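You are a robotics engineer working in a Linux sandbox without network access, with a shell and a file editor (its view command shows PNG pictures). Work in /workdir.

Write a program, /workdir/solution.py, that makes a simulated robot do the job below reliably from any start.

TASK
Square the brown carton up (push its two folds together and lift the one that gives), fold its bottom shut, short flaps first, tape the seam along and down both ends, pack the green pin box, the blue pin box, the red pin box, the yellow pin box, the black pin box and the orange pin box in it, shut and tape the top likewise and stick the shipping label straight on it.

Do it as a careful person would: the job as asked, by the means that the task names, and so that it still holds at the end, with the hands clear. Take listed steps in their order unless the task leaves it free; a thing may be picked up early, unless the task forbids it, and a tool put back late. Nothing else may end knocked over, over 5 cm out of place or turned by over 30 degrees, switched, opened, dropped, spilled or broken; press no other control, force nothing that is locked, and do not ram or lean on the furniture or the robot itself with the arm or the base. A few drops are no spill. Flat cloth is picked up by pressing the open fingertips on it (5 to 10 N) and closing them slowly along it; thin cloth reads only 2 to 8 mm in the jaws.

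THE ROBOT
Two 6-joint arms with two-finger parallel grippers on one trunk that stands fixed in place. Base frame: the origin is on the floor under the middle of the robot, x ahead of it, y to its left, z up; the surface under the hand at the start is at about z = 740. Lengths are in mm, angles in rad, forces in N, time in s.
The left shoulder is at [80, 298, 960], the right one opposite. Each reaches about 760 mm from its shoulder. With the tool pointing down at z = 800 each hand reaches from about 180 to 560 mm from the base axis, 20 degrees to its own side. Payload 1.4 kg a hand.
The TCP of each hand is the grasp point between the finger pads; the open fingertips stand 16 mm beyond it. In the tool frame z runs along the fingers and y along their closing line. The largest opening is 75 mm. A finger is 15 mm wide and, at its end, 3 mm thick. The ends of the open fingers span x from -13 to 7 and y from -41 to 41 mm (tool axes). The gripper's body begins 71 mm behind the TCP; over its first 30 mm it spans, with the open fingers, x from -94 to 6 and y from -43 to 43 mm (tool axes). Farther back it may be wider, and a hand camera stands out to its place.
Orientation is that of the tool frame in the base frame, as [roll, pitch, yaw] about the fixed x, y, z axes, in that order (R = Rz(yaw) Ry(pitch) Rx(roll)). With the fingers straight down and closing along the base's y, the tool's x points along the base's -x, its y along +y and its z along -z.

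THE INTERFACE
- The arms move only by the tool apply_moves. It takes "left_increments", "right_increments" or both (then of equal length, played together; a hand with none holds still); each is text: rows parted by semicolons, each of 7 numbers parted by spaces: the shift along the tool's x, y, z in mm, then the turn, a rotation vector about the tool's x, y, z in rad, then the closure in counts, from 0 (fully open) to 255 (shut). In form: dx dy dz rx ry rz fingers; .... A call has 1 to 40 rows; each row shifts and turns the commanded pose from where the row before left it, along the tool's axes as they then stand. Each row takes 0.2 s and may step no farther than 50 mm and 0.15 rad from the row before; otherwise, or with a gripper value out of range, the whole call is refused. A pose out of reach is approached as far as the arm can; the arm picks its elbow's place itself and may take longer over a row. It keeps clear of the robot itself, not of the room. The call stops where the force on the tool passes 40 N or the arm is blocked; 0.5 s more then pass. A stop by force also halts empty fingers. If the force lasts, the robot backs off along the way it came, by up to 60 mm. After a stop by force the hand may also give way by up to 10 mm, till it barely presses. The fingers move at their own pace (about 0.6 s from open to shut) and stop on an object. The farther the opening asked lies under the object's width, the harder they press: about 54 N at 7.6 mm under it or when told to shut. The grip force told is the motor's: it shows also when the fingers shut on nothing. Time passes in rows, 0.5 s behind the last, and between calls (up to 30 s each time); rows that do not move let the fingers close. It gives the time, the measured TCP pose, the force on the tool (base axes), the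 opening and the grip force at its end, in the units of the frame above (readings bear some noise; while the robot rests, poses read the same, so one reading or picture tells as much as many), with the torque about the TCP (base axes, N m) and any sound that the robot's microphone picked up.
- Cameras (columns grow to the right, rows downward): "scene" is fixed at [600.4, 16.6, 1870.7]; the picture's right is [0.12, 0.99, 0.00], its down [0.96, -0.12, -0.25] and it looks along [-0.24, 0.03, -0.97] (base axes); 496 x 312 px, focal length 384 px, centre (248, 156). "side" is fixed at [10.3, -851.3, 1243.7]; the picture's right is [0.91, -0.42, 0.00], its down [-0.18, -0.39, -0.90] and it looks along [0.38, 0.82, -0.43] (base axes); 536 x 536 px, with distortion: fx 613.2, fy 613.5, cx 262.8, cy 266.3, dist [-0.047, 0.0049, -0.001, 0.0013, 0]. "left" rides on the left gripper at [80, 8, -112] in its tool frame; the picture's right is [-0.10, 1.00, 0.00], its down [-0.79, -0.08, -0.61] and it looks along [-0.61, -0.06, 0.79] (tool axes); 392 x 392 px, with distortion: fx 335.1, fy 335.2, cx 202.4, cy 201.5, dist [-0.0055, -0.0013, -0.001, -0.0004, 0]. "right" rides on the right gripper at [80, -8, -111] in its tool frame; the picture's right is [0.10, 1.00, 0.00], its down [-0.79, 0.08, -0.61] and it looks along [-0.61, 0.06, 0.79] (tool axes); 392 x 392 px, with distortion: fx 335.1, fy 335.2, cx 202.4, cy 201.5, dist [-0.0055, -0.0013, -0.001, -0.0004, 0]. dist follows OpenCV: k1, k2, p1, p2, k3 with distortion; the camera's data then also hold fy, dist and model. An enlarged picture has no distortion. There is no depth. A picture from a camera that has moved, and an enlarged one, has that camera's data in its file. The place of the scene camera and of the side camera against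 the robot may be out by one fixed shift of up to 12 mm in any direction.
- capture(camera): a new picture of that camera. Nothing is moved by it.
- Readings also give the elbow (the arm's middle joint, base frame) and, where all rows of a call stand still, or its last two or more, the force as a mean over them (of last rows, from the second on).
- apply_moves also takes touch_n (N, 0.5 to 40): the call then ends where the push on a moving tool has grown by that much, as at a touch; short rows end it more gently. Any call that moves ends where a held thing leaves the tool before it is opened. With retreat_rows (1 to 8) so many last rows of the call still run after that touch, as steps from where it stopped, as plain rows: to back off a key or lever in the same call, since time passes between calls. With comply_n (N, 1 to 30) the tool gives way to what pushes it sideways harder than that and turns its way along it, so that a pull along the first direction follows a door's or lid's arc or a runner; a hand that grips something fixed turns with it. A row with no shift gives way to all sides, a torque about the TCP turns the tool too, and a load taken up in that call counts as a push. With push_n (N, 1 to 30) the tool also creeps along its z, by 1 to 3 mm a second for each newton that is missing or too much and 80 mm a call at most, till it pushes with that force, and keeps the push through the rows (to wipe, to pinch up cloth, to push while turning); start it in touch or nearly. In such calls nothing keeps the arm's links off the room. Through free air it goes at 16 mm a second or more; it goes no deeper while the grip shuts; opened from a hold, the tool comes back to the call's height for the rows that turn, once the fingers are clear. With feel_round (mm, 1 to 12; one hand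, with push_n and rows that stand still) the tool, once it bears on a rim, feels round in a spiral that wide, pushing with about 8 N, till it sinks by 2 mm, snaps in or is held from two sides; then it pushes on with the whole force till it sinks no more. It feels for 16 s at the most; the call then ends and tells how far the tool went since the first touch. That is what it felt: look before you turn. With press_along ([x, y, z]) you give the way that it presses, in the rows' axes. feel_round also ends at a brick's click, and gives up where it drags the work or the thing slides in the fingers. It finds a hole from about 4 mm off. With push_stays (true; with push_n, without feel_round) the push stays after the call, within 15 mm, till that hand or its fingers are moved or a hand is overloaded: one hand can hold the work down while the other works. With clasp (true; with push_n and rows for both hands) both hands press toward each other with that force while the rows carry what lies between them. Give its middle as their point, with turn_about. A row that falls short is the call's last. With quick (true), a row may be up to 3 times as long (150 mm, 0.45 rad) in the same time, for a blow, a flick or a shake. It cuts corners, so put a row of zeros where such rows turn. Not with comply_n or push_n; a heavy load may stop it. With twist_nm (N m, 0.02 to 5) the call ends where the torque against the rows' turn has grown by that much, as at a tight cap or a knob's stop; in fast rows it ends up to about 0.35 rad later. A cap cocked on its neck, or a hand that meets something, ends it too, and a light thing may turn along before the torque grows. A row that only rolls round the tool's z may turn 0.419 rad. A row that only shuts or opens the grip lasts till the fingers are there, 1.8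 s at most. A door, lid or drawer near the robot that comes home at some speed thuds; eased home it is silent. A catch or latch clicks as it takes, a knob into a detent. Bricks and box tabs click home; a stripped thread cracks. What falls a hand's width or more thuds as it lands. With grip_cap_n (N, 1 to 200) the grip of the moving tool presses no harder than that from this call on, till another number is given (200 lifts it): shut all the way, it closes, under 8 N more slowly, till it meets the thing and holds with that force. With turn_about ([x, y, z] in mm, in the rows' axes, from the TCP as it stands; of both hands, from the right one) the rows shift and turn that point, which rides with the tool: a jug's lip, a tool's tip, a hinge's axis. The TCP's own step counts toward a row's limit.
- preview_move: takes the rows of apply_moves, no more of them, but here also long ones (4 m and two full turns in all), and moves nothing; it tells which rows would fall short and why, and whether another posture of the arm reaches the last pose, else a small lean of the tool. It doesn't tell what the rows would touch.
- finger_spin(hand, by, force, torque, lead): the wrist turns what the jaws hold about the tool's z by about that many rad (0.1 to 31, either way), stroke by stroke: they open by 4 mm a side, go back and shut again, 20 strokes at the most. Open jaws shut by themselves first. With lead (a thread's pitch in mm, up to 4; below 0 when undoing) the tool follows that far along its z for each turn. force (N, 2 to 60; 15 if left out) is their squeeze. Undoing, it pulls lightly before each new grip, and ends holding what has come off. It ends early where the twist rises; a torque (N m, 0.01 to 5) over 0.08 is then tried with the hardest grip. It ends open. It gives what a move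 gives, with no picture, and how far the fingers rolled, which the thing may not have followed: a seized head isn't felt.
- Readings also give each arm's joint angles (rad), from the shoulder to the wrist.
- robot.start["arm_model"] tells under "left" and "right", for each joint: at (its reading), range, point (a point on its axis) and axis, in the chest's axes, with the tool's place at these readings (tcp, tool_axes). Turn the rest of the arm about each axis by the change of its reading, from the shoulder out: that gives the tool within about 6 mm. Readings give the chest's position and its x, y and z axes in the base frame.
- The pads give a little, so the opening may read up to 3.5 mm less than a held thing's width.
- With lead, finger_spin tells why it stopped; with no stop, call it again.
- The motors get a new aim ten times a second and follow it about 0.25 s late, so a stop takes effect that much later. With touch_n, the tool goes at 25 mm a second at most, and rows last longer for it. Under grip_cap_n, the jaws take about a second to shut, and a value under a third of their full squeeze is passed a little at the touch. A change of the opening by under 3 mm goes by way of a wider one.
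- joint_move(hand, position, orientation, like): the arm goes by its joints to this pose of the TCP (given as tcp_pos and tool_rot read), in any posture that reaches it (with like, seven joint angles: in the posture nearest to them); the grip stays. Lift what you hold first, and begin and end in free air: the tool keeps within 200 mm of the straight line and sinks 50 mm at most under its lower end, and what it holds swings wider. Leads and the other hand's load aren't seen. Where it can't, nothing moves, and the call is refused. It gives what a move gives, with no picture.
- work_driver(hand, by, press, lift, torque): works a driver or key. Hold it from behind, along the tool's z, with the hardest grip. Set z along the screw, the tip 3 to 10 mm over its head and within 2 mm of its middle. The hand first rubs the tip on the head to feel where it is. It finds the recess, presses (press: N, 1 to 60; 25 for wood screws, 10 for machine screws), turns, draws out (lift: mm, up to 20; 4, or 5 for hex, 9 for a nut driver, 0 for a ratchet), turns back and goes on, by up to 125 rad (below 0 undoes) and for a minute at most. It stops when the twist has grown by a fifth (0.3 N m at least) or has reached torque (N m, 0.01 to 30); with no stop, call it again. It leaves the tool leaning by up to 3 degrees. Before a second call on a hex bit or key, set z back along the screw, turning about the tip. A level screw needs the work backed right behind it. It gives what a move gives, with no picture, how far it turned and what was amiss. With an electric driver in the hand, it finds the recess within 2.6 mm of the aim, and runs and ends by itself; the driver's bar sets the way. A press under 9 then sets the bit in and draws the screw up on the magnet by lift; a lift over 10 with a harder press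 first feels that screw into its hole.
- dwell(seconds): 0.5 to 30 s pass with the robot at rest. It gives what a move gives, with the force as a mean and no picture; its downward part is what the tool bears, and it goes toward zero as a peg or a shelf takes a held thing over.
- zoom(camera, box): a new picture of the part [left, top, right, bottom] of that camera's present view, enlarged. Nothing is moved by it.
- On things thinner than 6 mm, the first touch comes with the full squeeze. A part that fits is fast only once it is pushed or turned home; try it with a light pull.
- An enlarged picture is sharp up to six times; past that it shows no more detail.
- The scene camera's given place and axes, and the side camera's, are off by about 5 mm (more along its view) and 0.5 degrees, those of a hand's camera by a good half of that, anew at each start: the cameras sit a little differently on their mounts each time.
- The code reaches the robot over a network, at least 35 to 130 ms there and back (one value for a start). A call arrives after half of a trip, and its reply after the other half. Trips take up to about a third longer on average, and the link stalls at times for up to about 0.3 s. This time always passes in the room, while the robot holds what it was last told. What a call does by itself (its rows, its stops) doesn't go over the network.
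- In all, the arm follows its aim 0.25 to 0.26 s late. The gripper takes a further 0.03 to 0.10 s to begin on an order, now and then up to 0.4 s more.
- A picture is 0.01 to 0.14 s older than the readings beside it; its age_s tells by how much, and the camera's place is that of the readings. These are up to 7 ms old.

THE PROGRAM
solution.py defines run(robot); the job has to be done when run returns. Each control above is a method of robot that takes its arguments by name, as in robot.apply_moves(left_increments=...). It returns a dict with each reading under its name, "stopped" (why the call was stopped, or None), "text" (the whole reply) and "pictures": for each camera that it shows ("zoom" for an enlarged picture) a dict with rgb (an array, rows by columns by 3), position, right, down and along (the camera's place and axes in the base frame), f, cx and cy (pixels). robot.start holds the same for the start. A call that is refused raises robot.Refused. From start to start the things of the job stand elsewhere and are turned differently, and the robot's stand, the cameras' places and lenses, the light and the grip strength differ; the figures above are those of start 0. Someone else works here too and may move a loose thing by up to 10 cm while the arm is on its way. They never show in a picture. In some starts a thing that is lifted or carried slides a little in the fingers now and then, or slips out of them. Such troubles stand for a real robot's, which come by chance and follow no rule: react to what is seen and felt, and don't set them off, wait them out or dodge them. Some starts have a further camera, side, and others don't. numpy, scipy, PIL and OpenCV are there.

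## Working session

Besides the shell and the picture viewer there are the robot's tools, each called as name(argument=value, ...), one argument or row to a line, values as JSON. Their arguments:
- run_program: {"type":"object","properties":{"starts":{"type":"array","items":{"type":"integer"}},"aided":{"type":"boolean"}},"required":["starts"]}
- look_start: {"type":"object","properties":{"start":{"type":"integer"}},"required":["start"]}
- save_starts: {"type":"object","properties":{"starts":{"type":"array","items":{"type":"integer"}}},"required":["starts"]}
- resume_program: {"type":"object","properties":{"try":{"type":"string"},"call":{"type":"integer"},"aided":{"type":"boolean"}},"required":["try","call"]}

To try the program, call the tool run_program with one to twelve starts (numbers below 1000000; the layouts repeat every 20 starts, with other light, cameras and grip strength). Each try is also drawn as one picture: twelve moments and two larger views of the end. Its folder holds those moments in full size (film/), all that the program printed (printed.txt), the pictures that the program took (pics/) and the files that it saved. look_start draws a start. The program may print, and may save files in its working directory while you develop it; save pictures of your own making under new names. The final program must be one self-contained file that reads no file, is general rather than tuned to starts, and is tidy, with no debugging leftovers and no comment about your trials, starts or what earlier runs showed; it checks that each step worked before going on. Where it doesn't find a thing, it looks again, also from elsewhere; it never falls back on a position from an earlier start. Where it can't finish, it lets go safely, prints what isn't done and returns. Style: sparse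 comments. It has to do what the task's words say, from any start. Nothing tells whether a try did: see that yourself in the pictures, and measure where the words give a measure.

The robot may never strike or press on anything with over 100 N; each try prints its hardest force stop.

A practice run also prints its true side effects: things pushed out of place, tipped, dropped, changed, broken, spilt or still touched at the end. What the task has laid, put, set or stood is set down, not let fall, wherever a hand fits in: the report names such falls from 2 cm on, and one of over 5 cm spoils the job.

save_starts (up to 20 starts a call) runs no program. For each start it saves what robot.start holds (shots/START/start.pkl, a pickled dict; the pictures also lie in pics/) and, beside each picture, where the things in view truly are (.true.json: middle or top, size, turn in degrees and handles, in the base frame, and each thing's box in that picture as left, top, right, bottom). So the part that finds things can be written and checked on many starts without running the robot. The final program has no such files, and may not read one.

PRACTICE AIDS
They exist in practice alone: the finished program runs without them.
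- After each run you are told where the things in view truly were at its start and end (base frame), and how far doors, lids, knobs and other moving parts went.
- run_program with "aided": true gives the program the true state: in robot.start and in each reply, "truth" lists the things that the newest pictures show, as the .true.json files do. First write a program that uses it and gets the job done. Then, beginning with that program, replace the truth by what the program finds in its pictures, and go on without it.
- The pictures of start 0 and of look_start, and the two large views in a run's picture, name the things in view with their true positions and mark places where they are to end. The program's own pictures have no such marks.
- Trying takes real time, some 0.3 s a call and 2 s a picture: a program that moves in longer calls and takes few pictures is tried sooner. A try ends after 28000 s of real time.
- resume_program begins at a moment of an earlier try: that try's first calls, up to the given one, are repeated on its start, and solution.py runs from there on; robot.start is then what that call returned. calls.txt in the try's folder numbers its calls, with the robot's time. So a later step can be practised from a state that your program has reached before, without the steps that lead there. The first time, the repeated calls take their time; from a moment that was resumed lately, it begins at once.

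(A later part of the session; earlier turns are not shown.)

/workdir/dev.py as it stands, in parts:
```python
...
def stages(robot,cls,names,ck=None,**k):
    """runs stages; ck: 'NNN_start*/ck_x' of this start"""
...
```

```bash
cd /workdir && cat src/e_sight.py src/f_gun.py
```

```text
GUN_BALLS = np.array([[-285, 33, 0, 18], [-255, 33, 0, 18], [-225, 33, 0, 18], [-195, 33, 0, 18], [-106, 58, 0, 56],
                      [-60, 20, 0, 30], [-150, 45, 0, 30], [-25, 10, 0, 26], [0, 0, 0, 22]], float)


GUN_PLAN = np.array([[a, 33, -5, 12] for a in range(-285, -150, 20)] + [[-106, 58, -15, 55], [-150, 45, -15, 15], [-60, 15, -15, 20],
                     [-25, 15, -15, 20], [0, 0, -15, 13]], float)


def gun_blocks(gun):
    return [block(gun, -297, -160, 21, 45, -29, 16), block(gun, -165, -50, 4, 114, -29, 29),
            block(gun, -60, 13, -13, 40, -29, 29)]


def flat_blocks(flat):
    return [block(flat, -128, 128, -272, 112, 0, 12)]


class Sight(Motion):
    def __init__(self, robot):
        super().__init__(robot)
        picture = robot.start["pictures"]["scene"]
        self.scene = View(picture, camera_pose(picture))
        self.leaflet = self.gun = self.label = self.carton = None
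        self.boxes, self.packed = {}, []

    def hand_view(self, arm, box=(0, 0, 392, 392)):
        picture = self.robot.zoom(camera=arm.name, box=[int(v) for v in box])["pictures"]["zoom"]
        view = View(picture, arm.now @ arm.mount, arm)
        half = arm.gap / 2
        for s in (-1, 1):
            finger = [[9, s * (half - 1), 19], [9, s * (half + 5), 19], [9, s * (half + 14), -20],
                      [9, s * (half + 50), -75], [9, s * (half - 2), -75], [-16, s * (half - 2), 19],
                      [-55, s * (half - 2), -55], [-16, s * (half + 5), 19]]
            outline = cv2.convexHull(view.pixels(at(arm.now, finger)).astype(np.int32))
            cv2.fillConvexPoly(view.free, outline, 0)
        view.free[max(0, int(view.centre[1] + 0.42 * view.f)):] = 0
        view.hide(self.other(arm).balls()[4:])
        return view

    def scene_view(self, middle, reach):
        """Enlarges the scene camera's picture round a point."""
        corners = self.scene.pixels([middle + reach * rz(a)[:, 0] for a in rad(np.arange(0, 360, 45))])
        size = self.scene.rgb.shape[1::-1]
        low, high = np.clip(corners.min(0), 0, np.subtract(size, 40)), np.clip(corners.max(0) + 1, 40, size)
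        picture = self.robot.zoom(camera="scene", box=[int(v) for v in (*low, *high)])["pictures"]["zoom"]
        view = View(picture, self.scene.T)
        for arm in (self.L, self.R):
            view.hide(arm.balls())
        return view

    def view_from(self, arm, target, distance, near=None):
        """Takes a picture of a place from as steeply above it as the arm can, without straying far from near."""
        near = arm.ik(arm.aim if near is None else near)
        bearing = math.atan2(target[1] + 300 * arm.side, target[0] - 60)

        def posed(option):
            tilt, swing, roll = rad(option)
            frame = pose(rz(bearing + swing) @ ry(-tilt) @ rz(roll) @ axes(-Z, Y), target)
            return frame @ pose(None, -distance * Z) @ pose(rx(-0.22)) @ inv(arm.mount)

        def worth(option, floor):
            T = posed(option)
            cost = option[0] / 60 + 0.15 * abs(arm.ik(T) - near).max()
            return min(0.7, self.ease(arm, [T], (), (floor + cost) / 3)) * 3 - cost

        option, _ = best_of(itertools.product((10, 25, 40, 55), (0, -35, 35), (0, -45, 45, -90, 90)), worth)
        arm.fingers = 0
        self.travel({arm: posed(option)})
        return self.hand_view(arm)

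    def calibrate(self):
        """Looks over the table with all three cameras, and fits the robot's model to the pictures."""
        L, R = self.L, self.R
        self.park(L, R)
        views = [self.scene_view(vec(*middle), reach) for middle, reach in
                 (((430, 310, 760), 290), ((590, 0, 860), 270), ((370, -60, 750), 300), ((400, -430, 780), 270))]
        for left, right in zip(TOUR["left"], TOUR["right"]):
            self.travel({L: np.array(left), R: np.array(right)})
            views += [self.hand_view(L), self.hand_view(R)]
        bundle = Bundle(views, (L, R))
        if len(bundle.points) < 30:
            raise Failed("the cameras' pictures could not be matched")
        for arm, x in ((L, bundle.x), (R, bundle.x[15:])):
            arm.offset, arm.shift, arm.last = x[:6], bundle.shift(arm.side)[0], None
            arm.mount = arm.nominal_mount @ pose(rot(x[6:9]), x[9:12])
        for view in views + [self.scene]:
            view.T = bundle.camera(view)[0]
        self.survey(views, bundle.points)

    def survey(self, views, points):
        left, right = ([v for v in views if v.side == side] for side in (-1, 1))
        self.leaflet = find_leaflet(points, views[1:2])
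        self.blocks["leaflet"] = [block(self.leaflet @ pose(ry(LEAFLET_LEAN)), -2, 70, -214, 214, 0, 310),
                                  block(self.leaflet, 0, 136, -214, 214, 0, 60)]
        self.blocks["wall"] = [block(self.leaflet, 130, 300, -1000, 1000, -100, 1000)]
        for view in views[:1] + left:
            if len(self.boxes) < len(COLOURS):
                for name, (_, box) in find_boxes(view, self.on_table(-130, 350), (260, 260)).items():
                    self.set_box(name, self.boxes.get(name, box))
        gun = first(find_gun(v, self.on_table(-130, -350), (230, 200)) for v in views[3:4] + right)
        label = first(find_label(v, self.on_table(-150, -520), (230, 180)) for v in views[3:4] + right)
        if gun is None or label is None:
            raise Failed("the tape gun or the label was not found")
        self.set_gun(gun)
        self.set_label(label)
        self.carton = find_flat(views[2:3], level(*self.on_table(-190, 40), TABLE), 130)[1]
        self.blocks["carton"] = flat_blocks(self.carton)

    def on_table(self, x, y):
        """A place on the table, from the foot of the leaflet."""
        return at(self.leaflet, [x, y, 0])[:2]

    def set_box(self, name, box):
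        self.boxes[name], self.blocks[name] = box, [block(box, -37.5, 37.5, -22, 22, -30, 0)]

    def set_gun(self, gun):
        self.gun, self.blocks["gun"] = gun, gun_blocks(gun)

    def set_label(self, label):
        self.label = label
        self.blocks["feeder"] = [block(label, -60, 60, -34, 86, -75, 0)]
        self.blocks["label"] = [block(label, -38, 38, -57, 57, -3, 1)]


def first(results):
    return next((r for r in results if r is not None), None)


GUN_WEIGHT, GUN_MIDDLE, HANDLE_WIDTH = 4.8, vec(-125, 45, 0), 21.5


def gun_grasp(tilt, way):
    """The tool in the gun's frame; way is +1 with the camera toward the nose, -1 toward the handle's end."""
    return pose(axes(ry(-rad(tilt)) @ -Z, way * X), [-188 + 2 * way, 33.3, -2])


TAPING_GRASP = gun_grasp(20, 1)
PLAIN_GRASPS = [gun_grasp(tilt, -1) for tilt in (25, 15, 35)]


def outline(frame, x0, x1, y0, y1, z=15.0):
    """Points along the sides of an oblong, as balls."""
    corners = [(x0, y0), (x1, y0), (x1, y1), (x0, y1), (x0, y0)]
    points = np.vstack([np.linspace(a, b, 12) for a, b in zip(corners, corners[1:])])
    return placed(frame, np.c_[points, np.tile([z, 0], (len(points), 1))])


class Layout(Sight):
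    """Chooses where on the table each step is done."""

    def inside_table(self, points):
        x, y, _ = at(inv(self.leaflet), points).T
        return min(x.min() + 335, y.min() + 575, 510 - y.max())

    def from_boxes(self, balls):
        return outside(balls, [b for name in COLOURS for b in self.blocks.get(name, [])] + [MAST])

    def squaring_spot(self, slack=0.0):
        """Where the flat carton should lie, with room for the hands at its folds."""
        here = self.carton

        def worth(F, _):
            fold = np.vstack([outline(F, -128, 128, 60, 112), outline(F, -20, 60, 112, 135)])
            lacks = [self.from_boxes(outline(F, -128, 128, -272, 112)) - 25, self.from_boxes(fold) - 42,
                     outside(outline(F, -128, 128, -272, 112, 5), self.blocks["leaflet"]) - 8,
                     F[0, 3] - 305, (440 - F[0, 3]) / 2, self.inside_table(at(F, [[-40, -110, 0], [-40, 110, 0]]))]
            far, turn = gap_between(F, here)
            return np.minimum(lacks, 0).sum() - 0.05 * far - 10 * turn - slack * (F is not here)

        return best_of([here] + [level(here[0, 3] + x, here[1, 3] + y, TABLE, yaw_of(here) * k) for k in (1, 0.5, 0)
                                 for x in range(-40, 81, 10) for y in range(-90, 21, 10)], worth)[0]

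    def plan_spots(self):
        """Where the carton is shut and taped (the gun must clear the mast), turned over, and packed."""
        foot = self.leaflet[0, 3]
        x = np.clip(380, foot - 230, foot - 139)
        y, yaw = (np.interp(x, [332, 350, 380, 420], a) for a in ([-175, -150, -105, -70], [32, 36, 44, 50]))
        self.work_spot = level(x, y, TABLE, rad(yaw))
        x = np.clip(330, foot - 220, foot - 150)
        self.middle_spot = level(x, -40, TABLE)

        def worth(C, _):
            reach = math.hypot(C[0, 3] - 60, C[1, 3] - 300)
            return min(0, self.from_boxes(outline(C, -83, 83, -113, 113)) - 60) / 4 + min(0, 484 - reach) + 0.2 * reach

        self.packing_spot = best_of([level(x, y, TABLE, rad(40)) for y in range(-100, 1, 5)], worth)[0]

    def parking_spot(self, flat):
        """A place for the gun, out of the way and turned so that the hand can take it either way round."""
        things = self.things(("table", "gun")) + flat_blocks(flat)
        fold = [block(flat, -40, 70, -300, -270, 0, 200)]
        carton = [block(self.work_spot, -83, 83, -113, 113, 0, 200)]

        def worth(G, floor):
            balls = placed(G, GUN_PLAN)
            values = [(outside(balls, things) - 4) / 25, outside(balls, fold) / 25, outside(balls, carton) / 130,
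                      (self.inside_table(at(G, [GUN_MIDDLE])) - 10) / 60]
            bonus = 0.1 * np.minimum(values, 1.5).sum()
            for grasps in ([TAPING_GRASP], PLAIN_GRASPS):
                if min(1, *values) + bonus > floor:
                    values.append(1.3 * self.grasp_for([G], grasps, floor / 1.3 - bonus)[1])
            return min(1, *values) + bonus

        options = [level(*self.on_table(x, y), TABLE + 29, rad(yaw)) @ pose(None, -GUN_MIDDLE)
                   for x in range(-320, 70, 20) for y in range(-560, -230, 20) for yaw in range(-135, 136, 10)]
        return best_of([G for G in options if self.R.margin(G @ TAPING_GRASP) > 0.05], worth)[0]

    def grasp_for(self, places, grasps, floor=-math.inf):
        return best_of(grasps, lambda H, best: self.ease(self.R, [shifted(G @ H, h * Z) for G in places for h in (0, 80)],
                                                         ("arm", "gun", "table"), max(best, floor)))


class Gun(Layout):
    def look_for_gun(self):
        middle = at(self.gun, [-140, 45, 0])
        self.park(self.R)
        gun = find_gun(self.scene_view(middle, 280), middle, (230, 230))
        for distance in (330, 420):
            if gun is None:
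                gun = find_gun(self.view_from(self.R, middle, distance), middle, (260, 260))
        need(gun is not None, "the tape gun was not found")
        self.set_gun(gun)

    def take_gun(self, grasps, bound_for=()):
        R = self.R
        self.look_for_gun()
        for _ in range(3):
            H, ease = self.grasp_for([self.gun, *bound_for], grasps)
            T, middle = self.gun @ H, at(self.gun, [-140, 45, 0])
            R.fingers = counts(50)
            self.travel({R: shifted(T, 80 * Z)})
            self.move({R: shifted(T, 50 * Z)})
            self.settle(R)
            seen = find_gun(self.scene_view(middle, 280), middle, (230, 230))
            self.note("above", ease, seen is not None and gap_between(seen, self.gun))
            if seen is None or gap_between(seen, self.gun)[0] < 15:
                break
            self.look_for_gun()
        need(not self.move({R: T}, step=15, touch_n=18), "the hand met something over the tape gun")
        self.settle(R, tries=2)
        self.grip(R, 0, grip_cap_n=200)
        need(self.holds(R, HANDLE_WIDTH), "the tape gun's handle was missed")
        self.grasp, R.held = H, placed(inv(H), GUN_BALLS)
        R.loads["weight"] = GUN_WEIGHT * Z, at(inv(H), GUN_MIDDLE)
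        del self.blocks["gun"]
        self.move({R: shifted(T, 70 * Z)}, step=15)
        need(self.holds(R, HANDLE_WIDTH), "the tape gun slipped from the fingers")

    def lay_gun(self, G):
        R, T = self.R, G @ self.grasp
        self.travel({R: shifted(T, 70 * Z)})
        self.move({R: shifted(T, 25 * Z)})
        self.settle(R)
        self.move({R: T}, step=8)
        R.loads, R.held = {}, None
        self.move({R: T}, rest=2)
        self.set_gun(G)
        self.grip(R, 50)
        self.move({R: shifted(T, 80 * Z)})

    def move_gun(self, G):
        def step(_):
            self.take_gun(PLAIN_GRASPS, [G])
            self.lay_gun(G)
            self.look_for_gun()
            far, turn = gap_between(self.gun @ pose(None, GUN_MIDDLE), G @ pose(None, GUN_MIDDLE))
            self.note("gun", far, deg(turn))
            need(far < 20 and turn < 0.2, "the tape gun does not lie where it should")

        self.persist(step, 4)

    def park_gun(self):
        self.gun_home = self.gun
        self.plan_spots()
        self.gun_spot = self.parking_spot(self.squaring_spot(6))
        self.move_gun(self.gun_spot)
```

```bash
cd /workdir && sed -n 1,270p src/g_carton.py
```

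```text
# Heights over the table: the long flaps' hinge when the carton stands on its open flaps, and when upright.
HINGE_INVERTED, HINGE_UPRIGHT = 177.0, 99.0


def rim_edges(z):
    return oblong(-82, 82, -112, 112, z)


def tube_edges(angle):
    """The opened carton on its long wall, the short walls at this angle."""
    v, z = -160 * math.cos(rad(angle)), 160 * math.sin(rad(angle)) + 8
    return (oblong(-128, 128, v - 111, v + 111, z) + [(u, u, v - 110, v + 110, z) for u in (-48, 48)]
            + [(-128, 128, 112, 112, 5)])


INVERTED_OPEN, INVERTED_SHUT = rim_edges(256), rim_edges(HINGE_INVERTED + 3)
CREASED = [(u, u, -110, 110, 256) for u in (-82, 82)] + [(-80, 80, v, v, 176) for v in (-112, -31, 31, 112)]
ON_ITS_SIDE = oblong(-118, 61, -112, 112, 165) + [(-38, -38, -110, 110, 165)]
UPRIGHT_OPEN, UPRIGHT_SHUT = rim_edges(179), rim_edges(HINGE_UPRIGHT + 3)


class Carton(Gun):
    """self.carton lies on the table under the carton's middle, y along its length."""

    def set_carton(self, C, edges):
        e = np.array(edges)
        self.carton = C
        self.blocks["carton"] = [block(C, e[:, 0].min(), e[:, 1].max(), e[:, 2].min(), e[:, 3].max(), 0, e[:, 4].max())]

    def locate(self, *shapes, busy=None):
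        """Finds the carton from the edges of its top, first near where it should be; returns the shape that fits best."""
        self.set_carton(self.carton, shapes[0])
        self.park(*(arm for arm in (self.L, self.R) if arm is not busy))
        middle = at(self.carton, 150 * Z)
        for reach, turn, eye in ((24, 9, None), (120, 36, None), (120, 36, self.R), (120, 36, self.L))[:2 if busy else 4]:
            view = self.view_from(eye, middle, 330) if eye else self.scene_view(middle, 220 + reach)
            rough = [fit_edges([view], e, self.carton, reach, spread_of(turn, 1.5), 2 + reach / 120)[1] for e in shapes]
            fits = [fit_edges([view], e, C, 5, spread_of(1.5, 0.5), 1.0) for e, C in zip(shapes, rough)]
            k = int(np.argmax([score for score, _ in fits]))
            self.note("locate", k, [f[0] for f in fits], fits[k][1], view, shapes[k])
            if fits[k][0] > (0.2 if busy else 0.27):
                self.set_carton(fits[k][1], shapes[k])
                if eye:
                    self.park(eye)
                return shapes[k]
        raise Failed("the carton was not found as it should stand")

    def look_for_flat(self, reach):
        self.park(self.L, self.R)
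        score, self.carton = find_flat([self.scene_view(at(self.carton, [0, -80, 0]), 270 + reach / 2)], self.carton, reach)
        self.note("flat", score, self.carton)
        self.blocks["carton"] = flat_blocks(self.carton)

    def slide_flat(self):
        """Draws the flat carton, with two fingertips pressed on it, to where both folds are free."""
        for slack in (6, 12, 20):
            self.look_for_flat(110)
            here, there = self.carton, self.squaring_spot(slack)
            if there is here:
                return

            def pressing(option, F, z=9.0):
                return F @ tip([option[1], -80, z], option[2] * X - Z, -X)

            option, _ = best_of(itertools.product((self.R, self.L), (0, 35), (0.2, 0.5, 0.8)), lambda o, floor: self.ease(
                o[0], [pressing(o, F, z) for F in (here, there) for z in (35, 70)], ("arm",), floor))
            arm = option[0]
            arm.fingers = 0
            self.travel({arm: pressing(option, here, 70)})
            self.move({arm: pressing(option, here, 25)})
            self.settle(arm)
            arm.push(-6 * Z)
            self.move({arm: pressing(option, here)}, step=6, rest=1)
            arm.push(3 * unit(there[:3, 3] - here[:3, 3] + 1e-3 * X) - 6 * Z)
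            self.move({arm: pressing(option, there)}, step=6, turn=0.03, rest=2)
            arm.push()
            self.move({arm: [pressing(option, there, z) for z in (9, 70)]}, step=20)
            self.carton = there
        self.look_for_flat(60)

    def square(self):
        angles = (72, 62, 82, 50, 38, 28)
        tubes = [tube_edges(a) for a in angles]
        self.angle = 0

        def step(attempt):
            if self.angle:
                self.angle = angles[tubes.index(self.locate(*tubes))]
                self.to_left_fold()
            else:
                self.slide_flat()
                self.open_flat(*((38, 27), (44, 29), (33, 29), (38, 31))[attempt % 4])
            self.break_in()
            self.angle = angles[tubes.index(self.locate(*tubes))]
            need(self.angle > 55, "the carton does not stay open")

        self.persist(step, 7)

    def to_left_fold(self):
        L = self.L
        L.fingers = 255
        self.travel({L: self.at_left_fold(135, 70)})
        self.move({L: self.at_left_fold(126, 18)})
        self.settle(L)
        self.move({L: [self.at_left_fold(v, self.low) for v in (124, 114)]}, step=5)

    def at_left_fold(self, v, z, tilt=38):
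        return self.carton @ tip([20, v, z], vec(0.1, -math.tan(rad(tilt)), -1), -X)

    def open_flat(self, tilt, force):
        """Pushes the folds together and lifts the right one; the left hand stays at its fold."""
        L, R, F = self.L, self.R, self.carton
        v = F[:3, 1]

        def left(y, z):
            return self.at_left_fold(y, z, tilt)

        def right(y, z):
            return F @ tip([15, y, z], vec(0.3, -0.05, -1), -X)

        def arc(angle):
            a = rad(angle)
            return right(-110 - 162 * math.cos(a) - 3 * math.sin(a), max(160 * math.sin(a) - 8, 0))

        def squeeze(f, angle=0.0):
            a = rad(0.42 * angle)
            L.push(-v * f * math.cos(a))
            R.push(f * (v * math.cos(a) - Z * math.sin(a)), vec(0, 0, 10))

        L.fingers = R.fingers = 255
        self.travel({L: left(126, 70), R: right(-286, 70)})
        self.move({L: left(126, 18), R: right(-286, 18)})
        self.settle(L, R)
        self.move({L: left(126, -3), R: right(-286, -3)}, step=5, rest=2)
        self.low, lift = L.where(F)[2] - 3, R.where(F)[2] + 3
        self.move({L: left(120, self.low), R: right(-283, lift)})
        for f in (8, 16, force):
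            squeeze(f)
            self.move({L: left(112, self.low), R: right(-272, lift)}, step=2, rest=3)
        span = np.linalg.norm(L.where(F) - R.where(F))
        self.note("squeezed", self.low, lift, L.where(F), R.where(F), L.force, R.force)
        need(abs(span - 383) < 8, "the fingers are not at the carton's folds")
        self.move({R: [right(-270, lift + 30), right(-263, lift + 55)]}, step=3.5, rest=2)
        self.note("lifted", span - np.linalg.norm(L.where(F) - R.where(F)), L.where(F), R.where(F), L.force, R.force)
        if not self.gave_way(span):
            L.push()
            R.push()
            self.move({L: left(114, self.low), R: right(-274, lift + 8)}, step=8)
            self.move({L: left(128, 8), R: right(-288, lift + 8)})
            raise Failed("the flat carton did not open")
        self.angle = 30
        for angle, f in ((27, 15), (33, 10), (45, 5), (60, 4), (75, 4), (95, 4)):
            squeeze(f, angle)
            self.move({L: L.aim, R: arc(angle)}, step=9)
        self.note("upright", L.where(F), R.where(F))
        shift = L.where(F)[1] - 110
        L.push()
        R.push()
        self.move({L: left(113 + shift, self.low), R: [arc(a) for a in range(90, 19, -10)]}, step=15)
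        self.move({R: shifted(R.aim, 25 * (Z - v))})
        self.set_carton(shifted(F, (shift - 2) * v), tube_edges(30))

    def gave_way(self, span):
        return span - np.linalg.norm(self.L.where(self.carton) - self.R.where(self.carton)) > 3.5

    def break_in(self):
        """Takes the raised fold between the right fingers and bends the creases well past square."""
        L, R, F = self.L, self.R, self.carton
        v, corner, inner = F[:3, 1], vec(0, -22, 2), vec(0, 22, 14)

        def arc(angle, tilt, up=0.0, out=0.0):
            a = rad(angle)
            place = [15, -111 - 160 * math.cos(a) - 3 * math.sin(a) - out, 160 * math.sin(a) + 6 + up]
            return F @ pose(axes(vec(0.2, math.tan(rad(tilt)), -1), -X), place) @ pose(None, -corner)

        R.fingers = counts(44)
        self.travel({R: arc(self.angle, 30, 45, 25)})
        self.settle(R, tolerance=3, tries=1)
        self.move({R: arc(self.angle, 30, 4, 12)}, step=15)
        for angle in np.linspace(self.angle, 80, 5):
            a, f = rad(0.42 * angle), np.interp(angle, [30, 80], [6, 2])
            L.push(-v * f * math.cos(a))
            R.push(f * (v * math.cos(a) - Z * math.sin(a)), corner)
            self.move({L: self.at_left_fold(112, self.low), R: arc(angle, 30)}, step=8)
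        L.push()
        R.push(v - 8 * Z, inner)
        self.move({L: self.at_left_fold(114, self.low), R: arc(86, 22)}, step=4, rest=2)
        self.note("top", L.where(F), R.where(F, corner), R.force)
        self.move({L: [self.at_left_fold(130, 20), self.at_left_fold(175, 90), self.at_left_fold(310, 200, 20)]}, step=25)
        for angle, down in ((100, 8), (115, 6), (130, 3), (140, 1)):
            R.push(v * (angle < 120) - down * Z, inner)
            self.move({R: [arc(angle - less, 22) for less in (10, 5, 0)]}, step=11, rest=2 * (angle == 140))
            self.note("past", angle, R.where(F, corner) - at(inv(F) @ R.aim, corner), R.force)
        R.push()
        self.move({R: [arc(a, 26, 4) for a in range(140, 69, -10)]}, step=15, rest=1)
        self.move({R: shifted(R.aim, 50 * Z - 40 * v)})

    def carry(self, path, rigid, force=6.0, skew=0.0):
        """Clasps the end walls between the shut fingertips, at the first frame of a path, and follows the path.

        Unless rigid, the hands may roll on their tips on the way."""
        arms, shares = (self.L, self.R), np.linspace(0, 1, len(path))

        def hand(arm, option, M, out=0.0, up=0.0):
            lean, pitch, roll = rad(option)
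            R = ry(-pitch) @ axes(arm.side * Y * math.cos(lean) - Z * math.sin(lean), -X) @ rz(roll)
            return shifted(M @ tip([0, -arm.side * (113 + out), arm.side * skew], R[:, 2], R[:, 0]), up * Z)

        def choose(arm, ends, frames, near):
            def worth(option, floor):
                poses = [hand(arm, option, M, *away) for M in ends for away in ((22,), (36, 30))]
                cost = abs(np.subtract(option, near)) @ [0.005, 0 if rigid else 0.003, 0.005]
                return self.ease(arm, poses + [hand(arm, option, M) for M in frames], ("arm", "carton"), floor + cost) - cost

            leans, rolls = ((35, 27, 45, 55), (0,)) if rigid else ((68, 60, 50), (0, -25, 25))
            option, ease = best_of(itertools.product(leans, range(-20, 91, 5), rolls), worth)
            self.note("clasp", option, ease)
            return np.array(option)

        if rigid:
            first = last = {arm: choose(arm, [path[0], path[-1]], path, (35, 0, 0)) for arm in arms}
        else:
            first = {arm: choose(arm, path[:1], path[:1], (60, 35, 0)) for arm in arms}
            last = {arm: choose(arm, path[-1:], path[-1:], first[arm]) for arm in arms}

        def hands(k, *away):
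            return {arm: hand(arm, first[arm] + shares[k] * (last[arm] - first[arm]), path[k], *away) for arm in arms}

        def press(k, f):
            for arm in arms:
                arm.push(path[k][:3, 1] * arm.side * f + 0.6 * Z * (rigid and f > 0))

        self.L.fingers = self.R.fingers = 255
        self.travel(hands(0, 36, 30))
        self.move(hands(0, 22))
        self.settle(*arms)
        press(0, force)
        self.move(hands(0), step=5, rest=2)
        self.note("clasped", *(arm.where(path[0]) for arm in arms))
        if not self.clasping(path[0]):
            press(0, 0)
            self.move(hands(0, 22), step=7)
            raise Failed("the hands did not meet the carton's ends")
        for k in range(1, len(path)):
            press(k, force)
            self.move(hands(k), step=14, turn=0.09, rest=2 * (k == len(path) - 1))
        self.note("carried", *(arm.where(path[-1]) for arm in arms))
        press(-1, 0)
        self.move(hands(-1, 22), step=7)
        self.move(hands(-1, 36, 30))

    def clasping(self, M):
        left, right = self.L.where(M)[1], self.R.where(M)[1]
        return abs(left - right - 227) < 13 and abs(left + right) < 24

    def slide_to(self, goal, height):
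        self.carry([blend(self.carton, goal, s) @ pose(None, [-15, 0, height]) for s in np.linspace(0, 1, 5)], False)
        self.carton = goal

    def turn_over(self, held_at, clear, rests_at, skew=0.0):
        """A quarter turn about the length; the end that faced the robot comes on top. Heights are of the clasp."""
        start, spot = self.carton @ pose(None, held_at), self.middle_spot
        up = level(min(spot[0, 3], 340), spot[1, 3], TABLE + clear)
        end = shifted(spot, rests_at * Z) @ pose(ry(math.pi / 2))
        path = [start, shifted(start, 30 * Z), up] + [up @ pose(ry(rad(a))) for a in (30, 60, 90)]
        self.carry(path + [shifted(end, 18 * Z), end], True, skew=skew)
        self.carton = spot
```

```bash
cd /workdir && sed -n 271,505p src/g_carton.py
```

```text
    def draw_to(self, goal, shape):
        """Slides the open carton over the table by one of its long flaps."""
        def step(attempt):
            self.locate(shape)
            for k in range(3):
                far, turn = gap_between(self.carton, goal)
                if far < 7 + 3 * k and turn < rad(3 + k):
                    return
                self.draw(goal, shape[0][4])
                self.locate(shape)

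        self.persist(step)

    def draw(self, goal, rim):
        L = self.L
        path = [blend(self.carton, goal, s) for s in np.linspace(0, 1, 5)]

        def pinching(option, C, up=0.0):
            u, v, lean = option
            return C @ tip([u, v, rim - 22 + up], rx(-rad(lean)) @ -Z, Y)

        def worth(option, floor):
            poses = [pinching(option, C, up) for C, up in [(path[0], 42), (path[-1], 42)] + [(C, 0) for C in path]]
            return self.ease(L, poses, ("arm", "carton"), floor) - option[1] / 400

        option, ease = best_of(itertools.product((81.5, -81.5), (0, 40, 80), (35, 20, 50)), worth)
        self.note("clasp", option, ease)
        L.fingers = counts(40)
        self.travel({L: pinching(option, path[0], 42)})
        self.settle(L)
        self.move({L: pinching(option, path[0])}, step=15)
        self.grip(L, 0)
        self.note("drawing", L.gap)
        need(self.holds(L, 3, 2), "the fingers missed the flap")
        self.move({L: [pinching(option, C) for C in path]}, step=14, turn=0.07, rest=2)
        self.settle(L, tries=2)
        self.grip(L, 40)
        self.move({L: pinching(option, goal, 42)})
        self.carton = goal

    def stand_inverted(self):
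        def step(attempt):
            if attempt:
                tubes = [tube_edges(a) for a in (72, 82)]
                if self.locate(*tubes, INVERTED_OPEN) is INVERTED_OPEN:
                    return
            self.turn_over(vec(0, -80 * math.cos(rad(self.angle)), 82), 180, 126, skew=5)
            self.locate(INVERTED_OPEN)

        self.persist(step)

    def stand_upright(self):
        """From where it stands on its open flaps, by two quarter turns."""
        def to_middle(_):
            self.locate(INVERTED_SHUT)
            self.slide_to(self.middle_spot, 150)

        def first_turn(attempt):
            if self.locate(INVERTED_SHUT, *[ON_ITS_SIDE][:attempt]) is INVERTED_SHUT:
                self.turn_over(118 * Z, 170, 81)
                self.locate(ON_ITS_SIDE)

        def second_turn(attempt):
            if not attempt or self.locate(ON_ITS_SIDE, UPRIGHT_OPEN) is ON_ITS_SIDE:
                self.turn_over(vec(-12, 0, 83), 145, 71)
                self.locate(UPRIGHT_OPEN)

        for step in (to_middle, first_turn, second_turn):
            self.persist(step)

    def crease_shorts(self):
        """Folds both short flaps right in and pinches their creases, so that they stay down."""
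        arms = self.L, self.R
        M = shifted(self.carton, (HINGE_INVERTED - 4) * Z)

        def hand(arm, pitch, y, z, opening=75):
            """y and z: the inner fingertip."""
            return M @ tip([0.9 * pitch - 40, -arm.side * (y + opening / 2), z], ry(-rad(pitch)) @ -Z, -X)

        pitches = {arm: best_of((8, 14, 20), lambda p, _: self.ease(
            arm, [hand(arm, p, y, z) for y, z in ((145, 62), (46, 35), (46, -25))], ("arm", "carton")))[0] for arm in arms}

        def hands(*places):
            return {arm: [hand(arm, pitches[arm], *p) for p in places] for arm in arms}

        self.L.fingers = self.R.fingers = 0
        self.travel({arm: p[0] for arm, p in hands((145, 62)).items()})
        self.settle(*arms)
        self.move(hands((122, 62)), step=12)
        for a, b in ((0, 40), (40, 80)):
            for arm in arms:
                arm.push(M[:3, :3] @ rx(-arm.side * rad(b - 20)) @ (3 * arm.side * Y))
            self.move(hands(*[(110 + 7 * math.cos(t) - 62 * math.sin(t), 62 * math.cos(t) + 3 * math.sin(t))
                              for t in rad(np.linspace(a, b, 4))]), step=8)
            self.note("shorts", b)
        for arm in arms:
            arm.push(-3 * Z)
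        self.move(hands((46, 3), (48, -25), (58, -26)), step=10, rest=2)
        self.grip(arms, 8)
        self.hold(*arms)
        self.note("creased", self.L.gap, self.R.gap)
        self.grip(arms, 75)
        for arm in arms:
            arm.push()
        self.move(hands((48, -25), (46, 30), (145, 45)))

    def ready_bottom(self):
        self.draw_to(self.work_spot, CREASED)

    def on_far_flap(self, hinge, angle, lean, opening, radius=60, out=0.0, v=40):
        """The left hand, its outer finger on the far long flap; lean is the hand's own angle about the hinge."""
        flap, hand = ry(-rad(angle)), ry(-rad(lean))
        place = vec(80, v, hinge) + flap @ vec(3 + out, 0, radius) - opening / 2 * hand[:, 0]
        return self.carton @ tip(place, -hand[:, 2] - np.interp(v, [40, 85], [0.7, 1.1]) * Y, Y)

    def near_flap_hand(self, hinge, v):
        """Gives poses of the right hand on the near long flap, leaning so that it clears that flap and the robot."""
        R = self.R

        def hand(option, angle, radius, out=0.0, back=100):
            lean, along, roll = option
            place = vec(-80, v - back, hinge) + ry(rad(angle)) @ vec(-6 - out, 0, radius)
            way = vec(math.tan(rad(lean - angle / 9)), along, -1)
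            return self.carton @ tip(place, way, -X) @ pose(rz(rad(roll)))

        def worth(option, floor):
            cost = abs(np.subtract(option, (55, 0.7, 0))) @ [0.004, 0.2, 0.002]
            poses = [hand(option, *p) for p in ((0, -15, 30, 45), (0, -15, 0, 45), (0, 66, 12), (45, 63), (90, 60))]
            ease = self.ease(R, poses, ("arm", "carton"), floor + cost)
            if ease > floor + cost:
                flap = [block(self.carton, -83, -80, -110, 110, hinge, hinge + 80)]
                balls = R.balls(R.ik(poses[1]))
                ease = min(ease, 0.5 + outside(balls[15:22], flap) / 10, between(balls, self.L.balls()) / 30)
            return ease - cost

        option, ease = best_of(itertools.product((55, 47, 40, 33), (0.7, 0.35, 1.1), (0, -45, 45, -90, 90)), worth)
        self.note("clasp", option, ease)
        return lambda *place: hand(option, *place)

    def fold_far_flap(self, hinge, v):
        """Bends the far long flap in a pinch, which pushes the carton nowhere."""
        L = self.L
        L.fingers = counts(40)
        self.travel({L: self.on_far_flap(hinge, 0, 0, 3, 105, 0, v)})
        self.settle(L)
        self.move({L: self.on_far_flap(hinge, 0, 0, 3, 60, 0, v)}, step=15)
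        self.grip(L, 0)
        self.note("pinch", L.gap)
        need(self.holds(L, 3, 2), "the fingers missed the far flap")
        L.push(-5 * Z)
        self.move({L: [self.on_far_flap(hinge, a, a, 3, 60, 0, v) for a in (10, 20, 30, 40, 58)]}, turn=0.09, rest=2)
        self.note("far55")

    def shut_bottom(self):
        self.fold_far_flap(HINGE_INVERTED, 40)
        self.R.fingers = 255
        self.shut_longs(HINGE_INVERTED, 40)

    def shut_top(self):
        """The right fingers hold both short flaps down until the far long flap lies over them."""
        L, R, C = self.L, self.R, self.carton

        def on_short(arm, angle, radius, out=0.0, y=None):
            place = vec(-32 * arm.side, -110 * arm.side, HINGE_UPRIGHT - 4) + rx(-arm.side * rad(angle)) @ vec(
                0, -arm.side * (6 + out), radius)
            if arm is L:
                return C @ tip(place, vec(0, -1.2, -1), Y)
            return C @ tip([place[0], place[1] if y is None else y, place[2] - 3 * (angle >= 90)], vec(0.42, 0, -1), -X)

        def arcs(*angles, out=0.0):
            return {L: [on_short(L, a * 1.1, 58 - a / 12, out) for a in angles], R: [on_short(R, a, 68, out) for a in angles]}

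        L.fingers = R.fingers = 255
        self.travel({arm: p[0] for arm, p in arcs(0, out=28).items()})
        self.settle(L, R)
        self.move(arcs(0, out=4), step=12)
        for a, b in ((0, 45), (45, 90)):
            for arm in (L, R):
                arm.push(C[:3, :3] @ rx(-arm.side * rad(b - 20)) @ (3 * arm.side * Y))
            self.move(arcs(*np.linspace(a, b, 4)), step=8)
        self.note("shorts", L.where(C), R.where(C))
        for opening in (25, 50, 75):
            R.fingers = counts(opening)
            R.push(-3 * Z)
            self.move({R: on_short(R, 90, 68, 0, -42 + 0.56 * opening)}, step=7)
        self.settle(R, tolerance=3, tries=1)
        self.note("across", L.where(C), R.where(C))
        R.push(-6 * Z)
        L.push()
        self.move({L: [on_short(L, 90, 50, 12), shifted(on_short(L, 90, 30, 60), 30 * C[:3, 1])], R: R.aim})
        self.note("held", R.where(C))
        self.fold_far_flap(HINGE_UPRIGHT, 85)
        R.push()
        self.move({R: [shifted(R.aim, C[:3, :3] @ vec(*d)) for d in ((-10, 0, 22), (-22, -50, 70), (-40, -90, 100))]})
        R.fingers = 255
        self.shut_longs(HINGE_UPRIGHT, 85)

    def shut_longs(self, hinge, v):
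        """From the far flap held in a pinch; the left hand ends holding both long flaps down."""
        L, R, C = self.L, self.R, self.carton[:3, :3]

        def far(angle, lean, opening, radius=60, out=0.0):
            return self.on_far_flap(hinge, angle, lean, opening, radius, out, v)

        near = self.near_flap_hand(hinge, v)
        self.travel({R: near(0, -15, 30, 45)})
        self.move({R: near(0, -15, -1, 45)}, step=8, rest=2)
        L.fingers = counts(30)
        L.push(C @ vec(-2.5, 0, -7))
        R.push(C @ vec(2.5, 0, 0))
        self.move({L: [far(60, 52, 15), far(63, 40, 30), far(70, 25, 30)], R: R.aim}, turn=0.12, step=10, rest=2)
        L.push(-9 * Z)
        R.push()
        self.move({L: [far(80, 10, 30), far(90, -5, 30)], R: R.aim}, turn=0.12, step=10, rest=1)
        L.fingers = 255
        L.push(-15 * Z)
        self.move({L: [far(90, -10, 15, 56, 3), far(90, -15, 0, 54, 3)], R: R.aim}, turn=0.12, step=10, rest=3)
        self.note("far90", L.where(self.carton))
        self.move({R: [near(0, 20, 12, 70), near(0, 66, 12, 95)]})
        for a, b, f in ((0, 30, 4), (30, 60, 5), (60, 90, 9)):
            force = ry(rad(b)) @ X * f
            R.push(C @ force)
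            L.push(C @ vec(-0.7 * force[0], 0, -15))
            self.move({R: [near(t, 66 - t / 15) for t in np.linspace(a, b, 4)], L: L.aim}, step=8, rest=2)
        self.note("near90", L.where(self.carton), R.where(self.carton))
        L.fingers = counts(50)
        self.move({L: [far(90, lean, opening, 54, 3) for lean, opening in ((-14, 25), (-8, 50), (0, 50))]}, step=8, rest=2)
        R.push()
        self.move({R: shifted(R.aim, C @ vec(-70, -15, 35))})
        self.note("shut", L.where(self.carton))
        need(self.lies_at(L, hinge + 4), "the long flaps do not lie flat")
        self.locate(rim_edges(hinge + 3) + [(0, 0, -110, 110, hinge + 3)], busy=L)

    def lies_at(self, arm, height):
        return abs(arm.where(self.carton)[2] - height) < 7
```

```bash
cd /workdir && cat src/h_tape.py src/i_pack.py src/j_label.py
```

```text
TAIL, END_LEAN = 52.0, 49.0
ON_WALL, ON_TOP, IN_AIR = vec(0.5, 0, 0.6), vec(0.5, 0.6, 0), vec(0.6, 0.6, 0.6)


class Taping(Carton):
    def gun_on(self, top, s, h, lean):
        """The tool with the gun's roller s along the seam and h over the top, the handle leaning forward."""
        lean = rad(lean)
        nose, back = -(Z * math.cos(lean) + Y * math.sin(lean)), Z * math.sin(lean) - Y * math.cos(lean)
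        return self.carton @ pose(np.column_stack([nose, back, np.cross(nose, back)]), [0, s, top + h]) @ self.grasp

    def roll(self, s, h, lean, force=(0, 0), free=IN_AIR, **options):
        """Moves the roller, pressing along and up; what it lags by in the free directions is added to the next move."""
        R, C, roller = self.R, self.carton, inv(self.grasp)[:3, 3]
        R.push(C[:3, :3] @ vec(0, *force), roller)
        self.move({R: shifted(self.gun_on(self.top, s, h, lean), C[:3, :3] @ self.lag)}, **{"step": 6, **options})
        place = R.where(C, roller) - self.top * Z
        self.lag = np.clip(self.lag + free * (vec(0, s, h) - place), -14, 14)
        self.note("roll", s, h, place, self.lag, self.heard.count("rip"))
        return place

    def pinning(self, poses):
        """Where the left fingertips can press on the far flap while the gun passes these poses."""
        L, R = self.L, self.R
        passing = np.vstack([R.balls(R.ik(T)) for T in poses])
        passing[np.arange(len(passing)) % (len(passing) // len(poses)) > 25, 3] -= 30

        def hand(option, up=0.0):
            v, inward, along, turn = option
            return self.carton @ tip([62, v, self.top + up], vec(-inward, -along, -1), rz(rad(turn)) @ Y)

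        def worth(option, floor):
            value = min(1.0, min(L.margin(hand(option, up)) for up in (0, 30)) / 0.12)
            if value > floor:
                value = min(value, (between(L.balls(L.ik(hand(option))), passing) - 15) / 45)
            return min(value, self.ease(L, [hand(option)], ("arm", "carton"), floor)) if value > floor else value

        option, ease = best_of(itertools.product((20, -20, 55, -60, 90), (0.5, 0.8, 1.1, 1.5, 1.9), (0.4, 0.8, 0, 1.3, -0.3),
                                                 (0, 45, -45, -90, 90)), worth)
        self.note("clasp", option, ease)
        return hand(option), hand(option, 30)

    def pin(self):
        """The left hand makes way for the gun and holds the carton down by its far edge."""
        L = self.L
        L.push()
        self.move({L: shifted(L.aim, self.carton[:3, :3] @ vec(0, 15, 22))}, step=12)
        L.fingers = 255
        pin, over = self.pinning([self.gun_on(self.top, *e) for e in (
            (-55, 12, 14), (0, 12, 20), (50, 12, 32), (105, 12, END_LEAN), (128, 5, END_LEAN), (128, -TAIL, END_LEAN),
            (133, -TAIL, 36))])
        self.travel({L: over})
        self.move({L: pin}, step=10)
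        L.push(-22 * Z)
        self.move({L: pin}, rest=2)

    def start_strip(self):
        """Feels for the top, then lays tape up the right end wall and onto the seam. Corners are passed unloaded."""
        R = self.R
        self.lag = np.zeros(3)
        R.push()
        self.travel({R: self.gun_on(self.top, -92, 45, 12)})
        self.move({R: self.gun_on(self.top, -92, 26, 12)})
        self.settle(R)
        self.roll(-92, 12, 12, (0, -1.5), ON_TOP, step=4, rest=1)
        self.grasp = shifted(self.grasp, (self.roll(-92, 12, 12, (0, -2), ON_TOP, rest=1)[2] - 11.5) * -X)
        for s, h in ((-100, 28), (-145, 20), (-145, -TAIL)):
            self.roll(s, h, 12, step=14, free=IN_AIR * (h < 0))
        self.heard = ""
        self.roll(-127, -TAIL, 12, free=ON_WALL)
        self.lag[1] = 0
        wall = self.roll(-125, -TAIL, 12, (6.5, 0), ON_WALL, rest=3)[1]
        self.carton = shifted(self.carton, (wall + 123.5) * self.carton[:3, 1])
        for h in (-38, -25, -13):
            self.roll(-125, h, 12, (6.5, 1.5), ON_WALL, step=4)
        self.note("wall")
        for s, h, force, free in ((-125, -13, (3, 0.7), ON_WALL), (-125, -13, (0.3, 0), ON_WALL), (-124, 6, (0, 0), ON_WALL),
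                                  (-114, 15, (0, 0), IN_AIR), (-104, 15, (0, 0), IN_AIR)):
            self.roll(s, h, 12, force, free)
        self.lag[2] = 0
        self.roll(-104, 12, 12, (0, -2), ON_TOP)
        self.roll(-104, 12, 12, (0, -6.5), ON_TOP, rest=2)
        for s in (-80, -55):
            self.roll(s, 12, 12, (1, -6.5), ON_TOP)
        return "snap" not in self.heard and self.heard.count("rip") > 2

    def end_strip(self):
        """Runs on along the seam and down the left end wall, and tips the blade onto the tape."""
        for s, lean in ((-15, 18), (25, 26), (55, 37), (80, END_LEAN), (93, END_LEAN), (103, END_LEAN)):
            self.roll(s, 12, lean, (0.9, -6.5), ON_TOP, step=7)
        self.note("laid")
        for s, h, force, free in ((103, 12, (0.4, -3), ON_TOP), (103, 12, (0, -0.3), ON_TOP), (120, 12, (0, 0), ON_TOP),
                                  (130, 2, (0, 0), IN_AIR), (130, -10, (0, 0), IN_AIR)):
            self.roll(s, h, END_LEAN, force, free)
        self.lag[1] = 0
        self.roll(127, -10, END_LEAN, (-2, 0), ON_WALL)
        self.roll(127, -10, END_LEAN, (-6.5, 0), ON_WALL, rest=2)
        for h in (-24, -38, -TAIL - 2):
            self.roll(127, h, END_LEAN, (-6.5, -1.3), ON_WALL, step=4)
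        self.note("down")
        whole = "snap" not in self.heard
        self.heard = ""
        for lean in (42, 36, 30):
            if "snap" not in self.heard:
                self.roll(127, -TAIL, lean, (-4, 0), ON_WALL, turn=0.05, rest=2)
        self.roll(138, -TAIL, 36)
        self.roll(150, -10, 22, step=14)
        self.roll(150, 60, 5, step=20)
        self.R.push()
        return whole

    def tape(self, top):
        """The left hand is holding both long flaps down."""
        L, self.top = self.L, top
        self.persist(lambda _: self.take_gun([TAPING_GRASP]), 4, [self.R])
        self.note("holding", self.hand_view(self.R))
        need(self.start_strip(), "the tape did not take")
        self.note("started")
        self.pin()
        self.note("ended", self.end_strip())
        L.push()
        self.move({L: shifted(L.aim, 30 * Z)})
        self.park(L)
        self.lay_gun(self.gun_spot)


BOX_WIDTH, BOX_WEIGHT = 43.0, 1.0
BOX_BALLS = np.array([[-18, 0, -15, 24], [18, 0, -15, 24]], float)
# Places in the carton: across, along, the lid's height; then the hand's lean and the box's middle from the fingers.
FAR, NEAR, UPPER = (-64, 37, 25, -22), (20, 36, 5, 24), (-48, 67, 20, -12)
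SLOTS = [(u, *slot) for slot in (FAR, NEAR, UPPER) for u in (30, -30)]


def box_grasp(lean, offset, sideways=0.0):
    """The tool in the frame of a box's lid; the camera is toward that frame's x."""
    return tip([-offset, 0, -19], rx(rad(sideways)) @ ry(rad(lean)) @ -Z, X)


class Packing(Taping):
    def look_for_box(self, name):
        """From the scene camera, then with the left hand from above; updates every box that is seen."""
        middle = self.boxes[name][:3, 3] if name in self.boxes else vec(*self.on_table(-130, 330), TABLE + 30)
        self.park(self.L)
        for attempt in range(4):
            view = self.view_from(self.L, middle, 200 + 70 * attempt) if attempt else self.scene_view(middle, 200)
            found = find_boxes(view, middle, (150 + 40 * attempt,) * 2)
            for other, (_, box) in found.items():
                if other not in self.packed:
                    self.set_box(other, box)
            if name in found:
                return
        raise Failed(f"the {name} pin box was not found")

    def pick_ease(self, name, box, H, floor=-math.inf):
        T = box @ H
        return self.ease(self.L, [T, shifted(T, 45 * Z)], ("arm", "table", name), floor)

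    def pick_for(self, name, box, grasps):
        """The best of these grasps, and the box's frame turned to suit it."""
        self.L.fingers = counts(58)
        return best_of(itertools.product((box, box @ level(0, 0, 0, math.pi)), grasps),
                       lambda o, floor: self.pick_ease(name, *o, floor))

    def take_box(self, name, box, H):
        L, T = self.L, box @ H
        L.fingers = counts(60)
        self.travel({L: shifted(T, 45 * Z)})
        self.settle(L)
        view = self.hand_view(L)
        seen = find_boxes(view, box[:3, 3], (110, 110)).get(name)
        self.note("boxseen", seen and (inv(box) @ seen[1]), view)
        need(not self.move({L: T}, step=15, touch_n=15), f"the hand met something over the {name} pin box")
        self.settle(L, tries=1)
        self.grip(L, 0)
        need(self.holds(L, BOX_WIDTH, 2.5), f"the {name} pin box was missed")
        before = L.force
        del self.blocks[name]
        L.held, L.loads["weight"] = placed(inv(H), BOX_BALLS), (BOX_WEIGHT * Z, inv(H)[:3, 3])
        self.move({L: shifted(T, 55 * Z)}, step=20)
        self.note("gripped", name, L.gap, before, L.force)

    def let_go_box(self, T):
        L = self.L
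        self.move({L: shifted(T, 9 * Z)}, step=15)
        self.settle(L, tries=2)
        self.move({L: T}, step=5)
        L.loads, L.held = {}, None
        self.move({L: T}, rest=1)
        self.grip(L, 51)

    def restage(self, name, grasps):
        """Moves a box to a free place on the table where one of these grasps can take it."""
        leans = [box_grasp(lean, 0, sideways) for sideways in (0, 12, -12, 22, -22) for lean in (15, 0, 30, 45)]
        (box, H), ease = self.pick_for(name, self.boxes[name], leans)
        others = self.things(("table", name)) + [block(self.packing_spot, -130, 130, -160, 160, 0, 200)]

        def worth(place, floor):
            value = min(1.0, (outside(placed(place, BOX_BALLS), others) - 10) / 25,
                        self.inside_table(place[None, :3, 3]) / 50)
            for G in (H, grasps[0]):
                if value > floor:
                    value = min(value, self.pick_ease(name, place, G, floor))
            return value

        spots = [self.on_table(x, y) for y in range(480, 200, -35) for x in range(-290, 60, 35)]
        place, room = best_of([level(x, y, TABLE + 30, math.atan2(300 - y, 60 - x) + rad(turn))
                               for turn in (0, 40, -40, 80, -80) for x, y in spots], worth)
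        self.note("clasp", "restage", name, ease, room)
        self.take_box(name, box, H)
        self.travel({self.L: shifted(place @ H, 55 * Z)})
        self.let_go_box(place @ H)
        self.set_box(name, place)
        self.move({self.L: shifted(place @ H, 50 * Z)})

    def clear_work_spot(self):
        for name in list(self.boxes):
            zones = [block(self.packing_spot, -83, 83, -113, 113, 0, 200), block(self.middle_spot, -90, 90, -140, 140, 0, 200)]
            if outside(placed(self.boxes[name], BOX_BALLS), zones) < 25:
                self.persist(lambda _: (self.look_for_box(name), self.restage(name, [box_grasp(*NEAR[2:])])))

    def put_in(self, slot):
        """Lowers the box in the hand into the carton, leaning so that hand and camera pass the rim."""
        L, (u, v, z, lean, offset) = self.L, slot

        def hand(lean, v, z, u=u):
            return self.carton @ pose(ry(-u / 600), [u, v, z]) @ box_path(lean, offset)

        def box_path(lean, offset):
            return level(0, 0, 0, math.pi / 2) @ pose(axes(ry(rad(lean)) @ -Z, X), box_grasp(lean, offset)[:3, 3])

        middle = min(v, -22 + offset)
        way = [hand(32, middle / 2, 232, u / 2), hand(30, middle, 165, 0.7 * u), hand((lean + 25) / 2, (middle + v) / 2, 118, 0.8 * u),
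               hand(lean, v, z + 36)]
        self.travel({L: way[0]})
        self.settle(L, tolerance=3, tries=1)
        self.move({L: way[1:]}, step=20)
        self.let_go_box(hand(lean, v, z))
        self.note("put", L.where(self.carton), L.force)
        self.move({L: way[::-1]}, step=25)

    def pack_box(self, name, free):
        slots = [s for s in free if s[2] < 50] or free
        grasps = [box_grasp(*s[3:]) for s in slots]
        for again in (False, True):
            self.look_for_box(name)
            (box, H), ease = self.pick_for(name, self.boxes[name], grasps)
            if ease > 0.15 or again:
                break
            self.restage(name, grasps)
        slot = next(s for s, G in zip(slots, grasps) if G is H)
        self.locate(UPRIGHT_OPEN)
        self.take_box(name, box, H)
        self.put_in(slot)
        free.remove(slot)
        self.packed.append(name)

    def pack(self):
        self.draw_to(self.packing_spot, UPRIGHT_OPEN)
        free = list(SLOTS)
        for name in COLOURS:
            self.persist(lambda _: self.pack_box(name, free), 4)

    def ready_top(self):
        self.draw_to(self.work_spot, UPRIGHT_OPEN)


LABEL_ACROSS = -32.0
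LABEL_BALLS = np.array([[x, 0, z, 22] for x in (-20, 20) for z in (45, 90)], float)


def label_hand(frame, y, z, pitch, way, x=0.0):
    """Fingers along the label's length, pitched down, one above the other."""
    return frame @ tip([x, y, z], rx(-rad(pitch)) @ Y, way * X)


class Labelling(Packing):
    def look_for_label(self):
        middle = self.label[:3, 3]
        self.park(self.R)
        label = find_label(self.scene_view(middle, 220), middle, (160, 160))
        for distance in (260, 360):
            if label is None:
                label = find_label(self.view_from(self.R, middle, distance), middle, (160, 160))
        if label is None:
            raise Failed("the label was not found")
        self.set_label(label)

    def take_label(self):
        """Pinches the end that juts out of the feeder and peels the label off."""
        R = self.R
        self.look_for_label()
        R.fingers = counts(30)

        def path(pitch, way):
            at_end = label_hand(self.label, -43, -4, pitch, way)
            return [at_end @ pose(None, -back * Z) for back in (45, 25, 0)] + [
                label_hand(self.label, y, z, pitch, way) for y, z in ((-38, 6), (-46, 20), (-52, 55), (-45, 115))]

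        (pitch, way), ease = best_of(itertools.product((45, 52, 60, 67), (-1, 1)), lambda o, floor: self.ease(
            R, path(*o), ("arm", "label", "feeder"), floor) - o[0] / 70 - 0.1 * o[1])
        self.note("clasp", pitch, way, ease)
        poses = path(pitch, way)
        self.travel({R: poses[0]})
        self.move({R: poses[1]})
        self.settle(R)
        self.move({R: poses[2]}, step=8)
        self.settle(R, tolerance=1.2)
        self.move({R: poses[3]}, step=4)
        self.grip(R, 0)
        self.note("pinched", R.where(self.label), R.force)
        self.move({R: poses[4:]}, step=7)
        R.held = LABEL_BALLS
        del self.blocks["label"]
        return way

    def lay_label(self, way):
        """Lays the free end on first; the left fingers hold it down while the right ones let go."""
        L, R, top = self.L, self.R, self.carton @ pose(None, [LABEL_ACROSS, 0, HINGE_UPRIGHT + 3])

        def left(v, z):
            return top @ tip([0, v, z], vec(0.15, -0.7, -1), Y)

        L.fingers = counts(44)
        self.travel({R: label_hand(top, -20, 110, 28, way)})
        self.move({R: label_hand(top, -18, 75, 28, way)})
        self.settle(R)
        self.note("over")
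        self.move({R: [label_hand(top, y, z, 28, way) for y, z in ((-18, 58), (-28, 36), (-36, 18), (-40, 9))]}, step=5, rest=2)
        R.held = None
        self.note("lying", R.where(top), R.force)
        self.travel({L: left(35, 50)})
        self.move({L: left(35, 3)}, step=10)
        L.push(-6 * Z)
        self.move({L: left(35, 0)}, rest=1)
        self.move({L: left(5, 0)}, step=5, rest=1)
        self.note("pressed", L.where(top))
        self.grip(R, 10)
        self.move({R: [label_hand(top, y, z, 28, way) for y, z in ((-62, 10), (-90, 12), (-130, 60))]}, step=6)
        self.note("freed")
        self.move({L: left(-52, 0)}, step=5, rest=1)
        L.push()
        self.move({L: left(-52, 40)})
        self.note("wiped")

    def ready_label(self):
        self.persist(lambda _: (self.locate(UPRIGHT_SHUT), self.slide_to(self.middle_spot, 65)))
        self.locate(UPRIGHT_SHUT)

    def stick_label(self):
        self.lay_label(self.take_label())
        self.locate(UPRIGHT_SHUT)

    def return_gun(self):
        self.move_gun(self.gun_home)
```

```bash
cd /workdir && cat > solution.py <<'EOF'
exec(open('/workdir/dev.py').read())
ALL=['calibrate','park_gun','clear_work_spot','square','stand_inverted','crease_shorts','ready_bottom','shut_bottom',('tape',180),'stand_upright','pack','ready_top','shut_top',('tape',102),'ready_label','stick_label','return_gun']
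def run(robot):
    stages(robot,Labelling,ALL,pics=('ended','across','held','over','lying','pressed','freed','wiped'),truths=('carried','near90','gripped','started','put','far90'),quiet=('way',))
EOF
```

```text
(no output)
```

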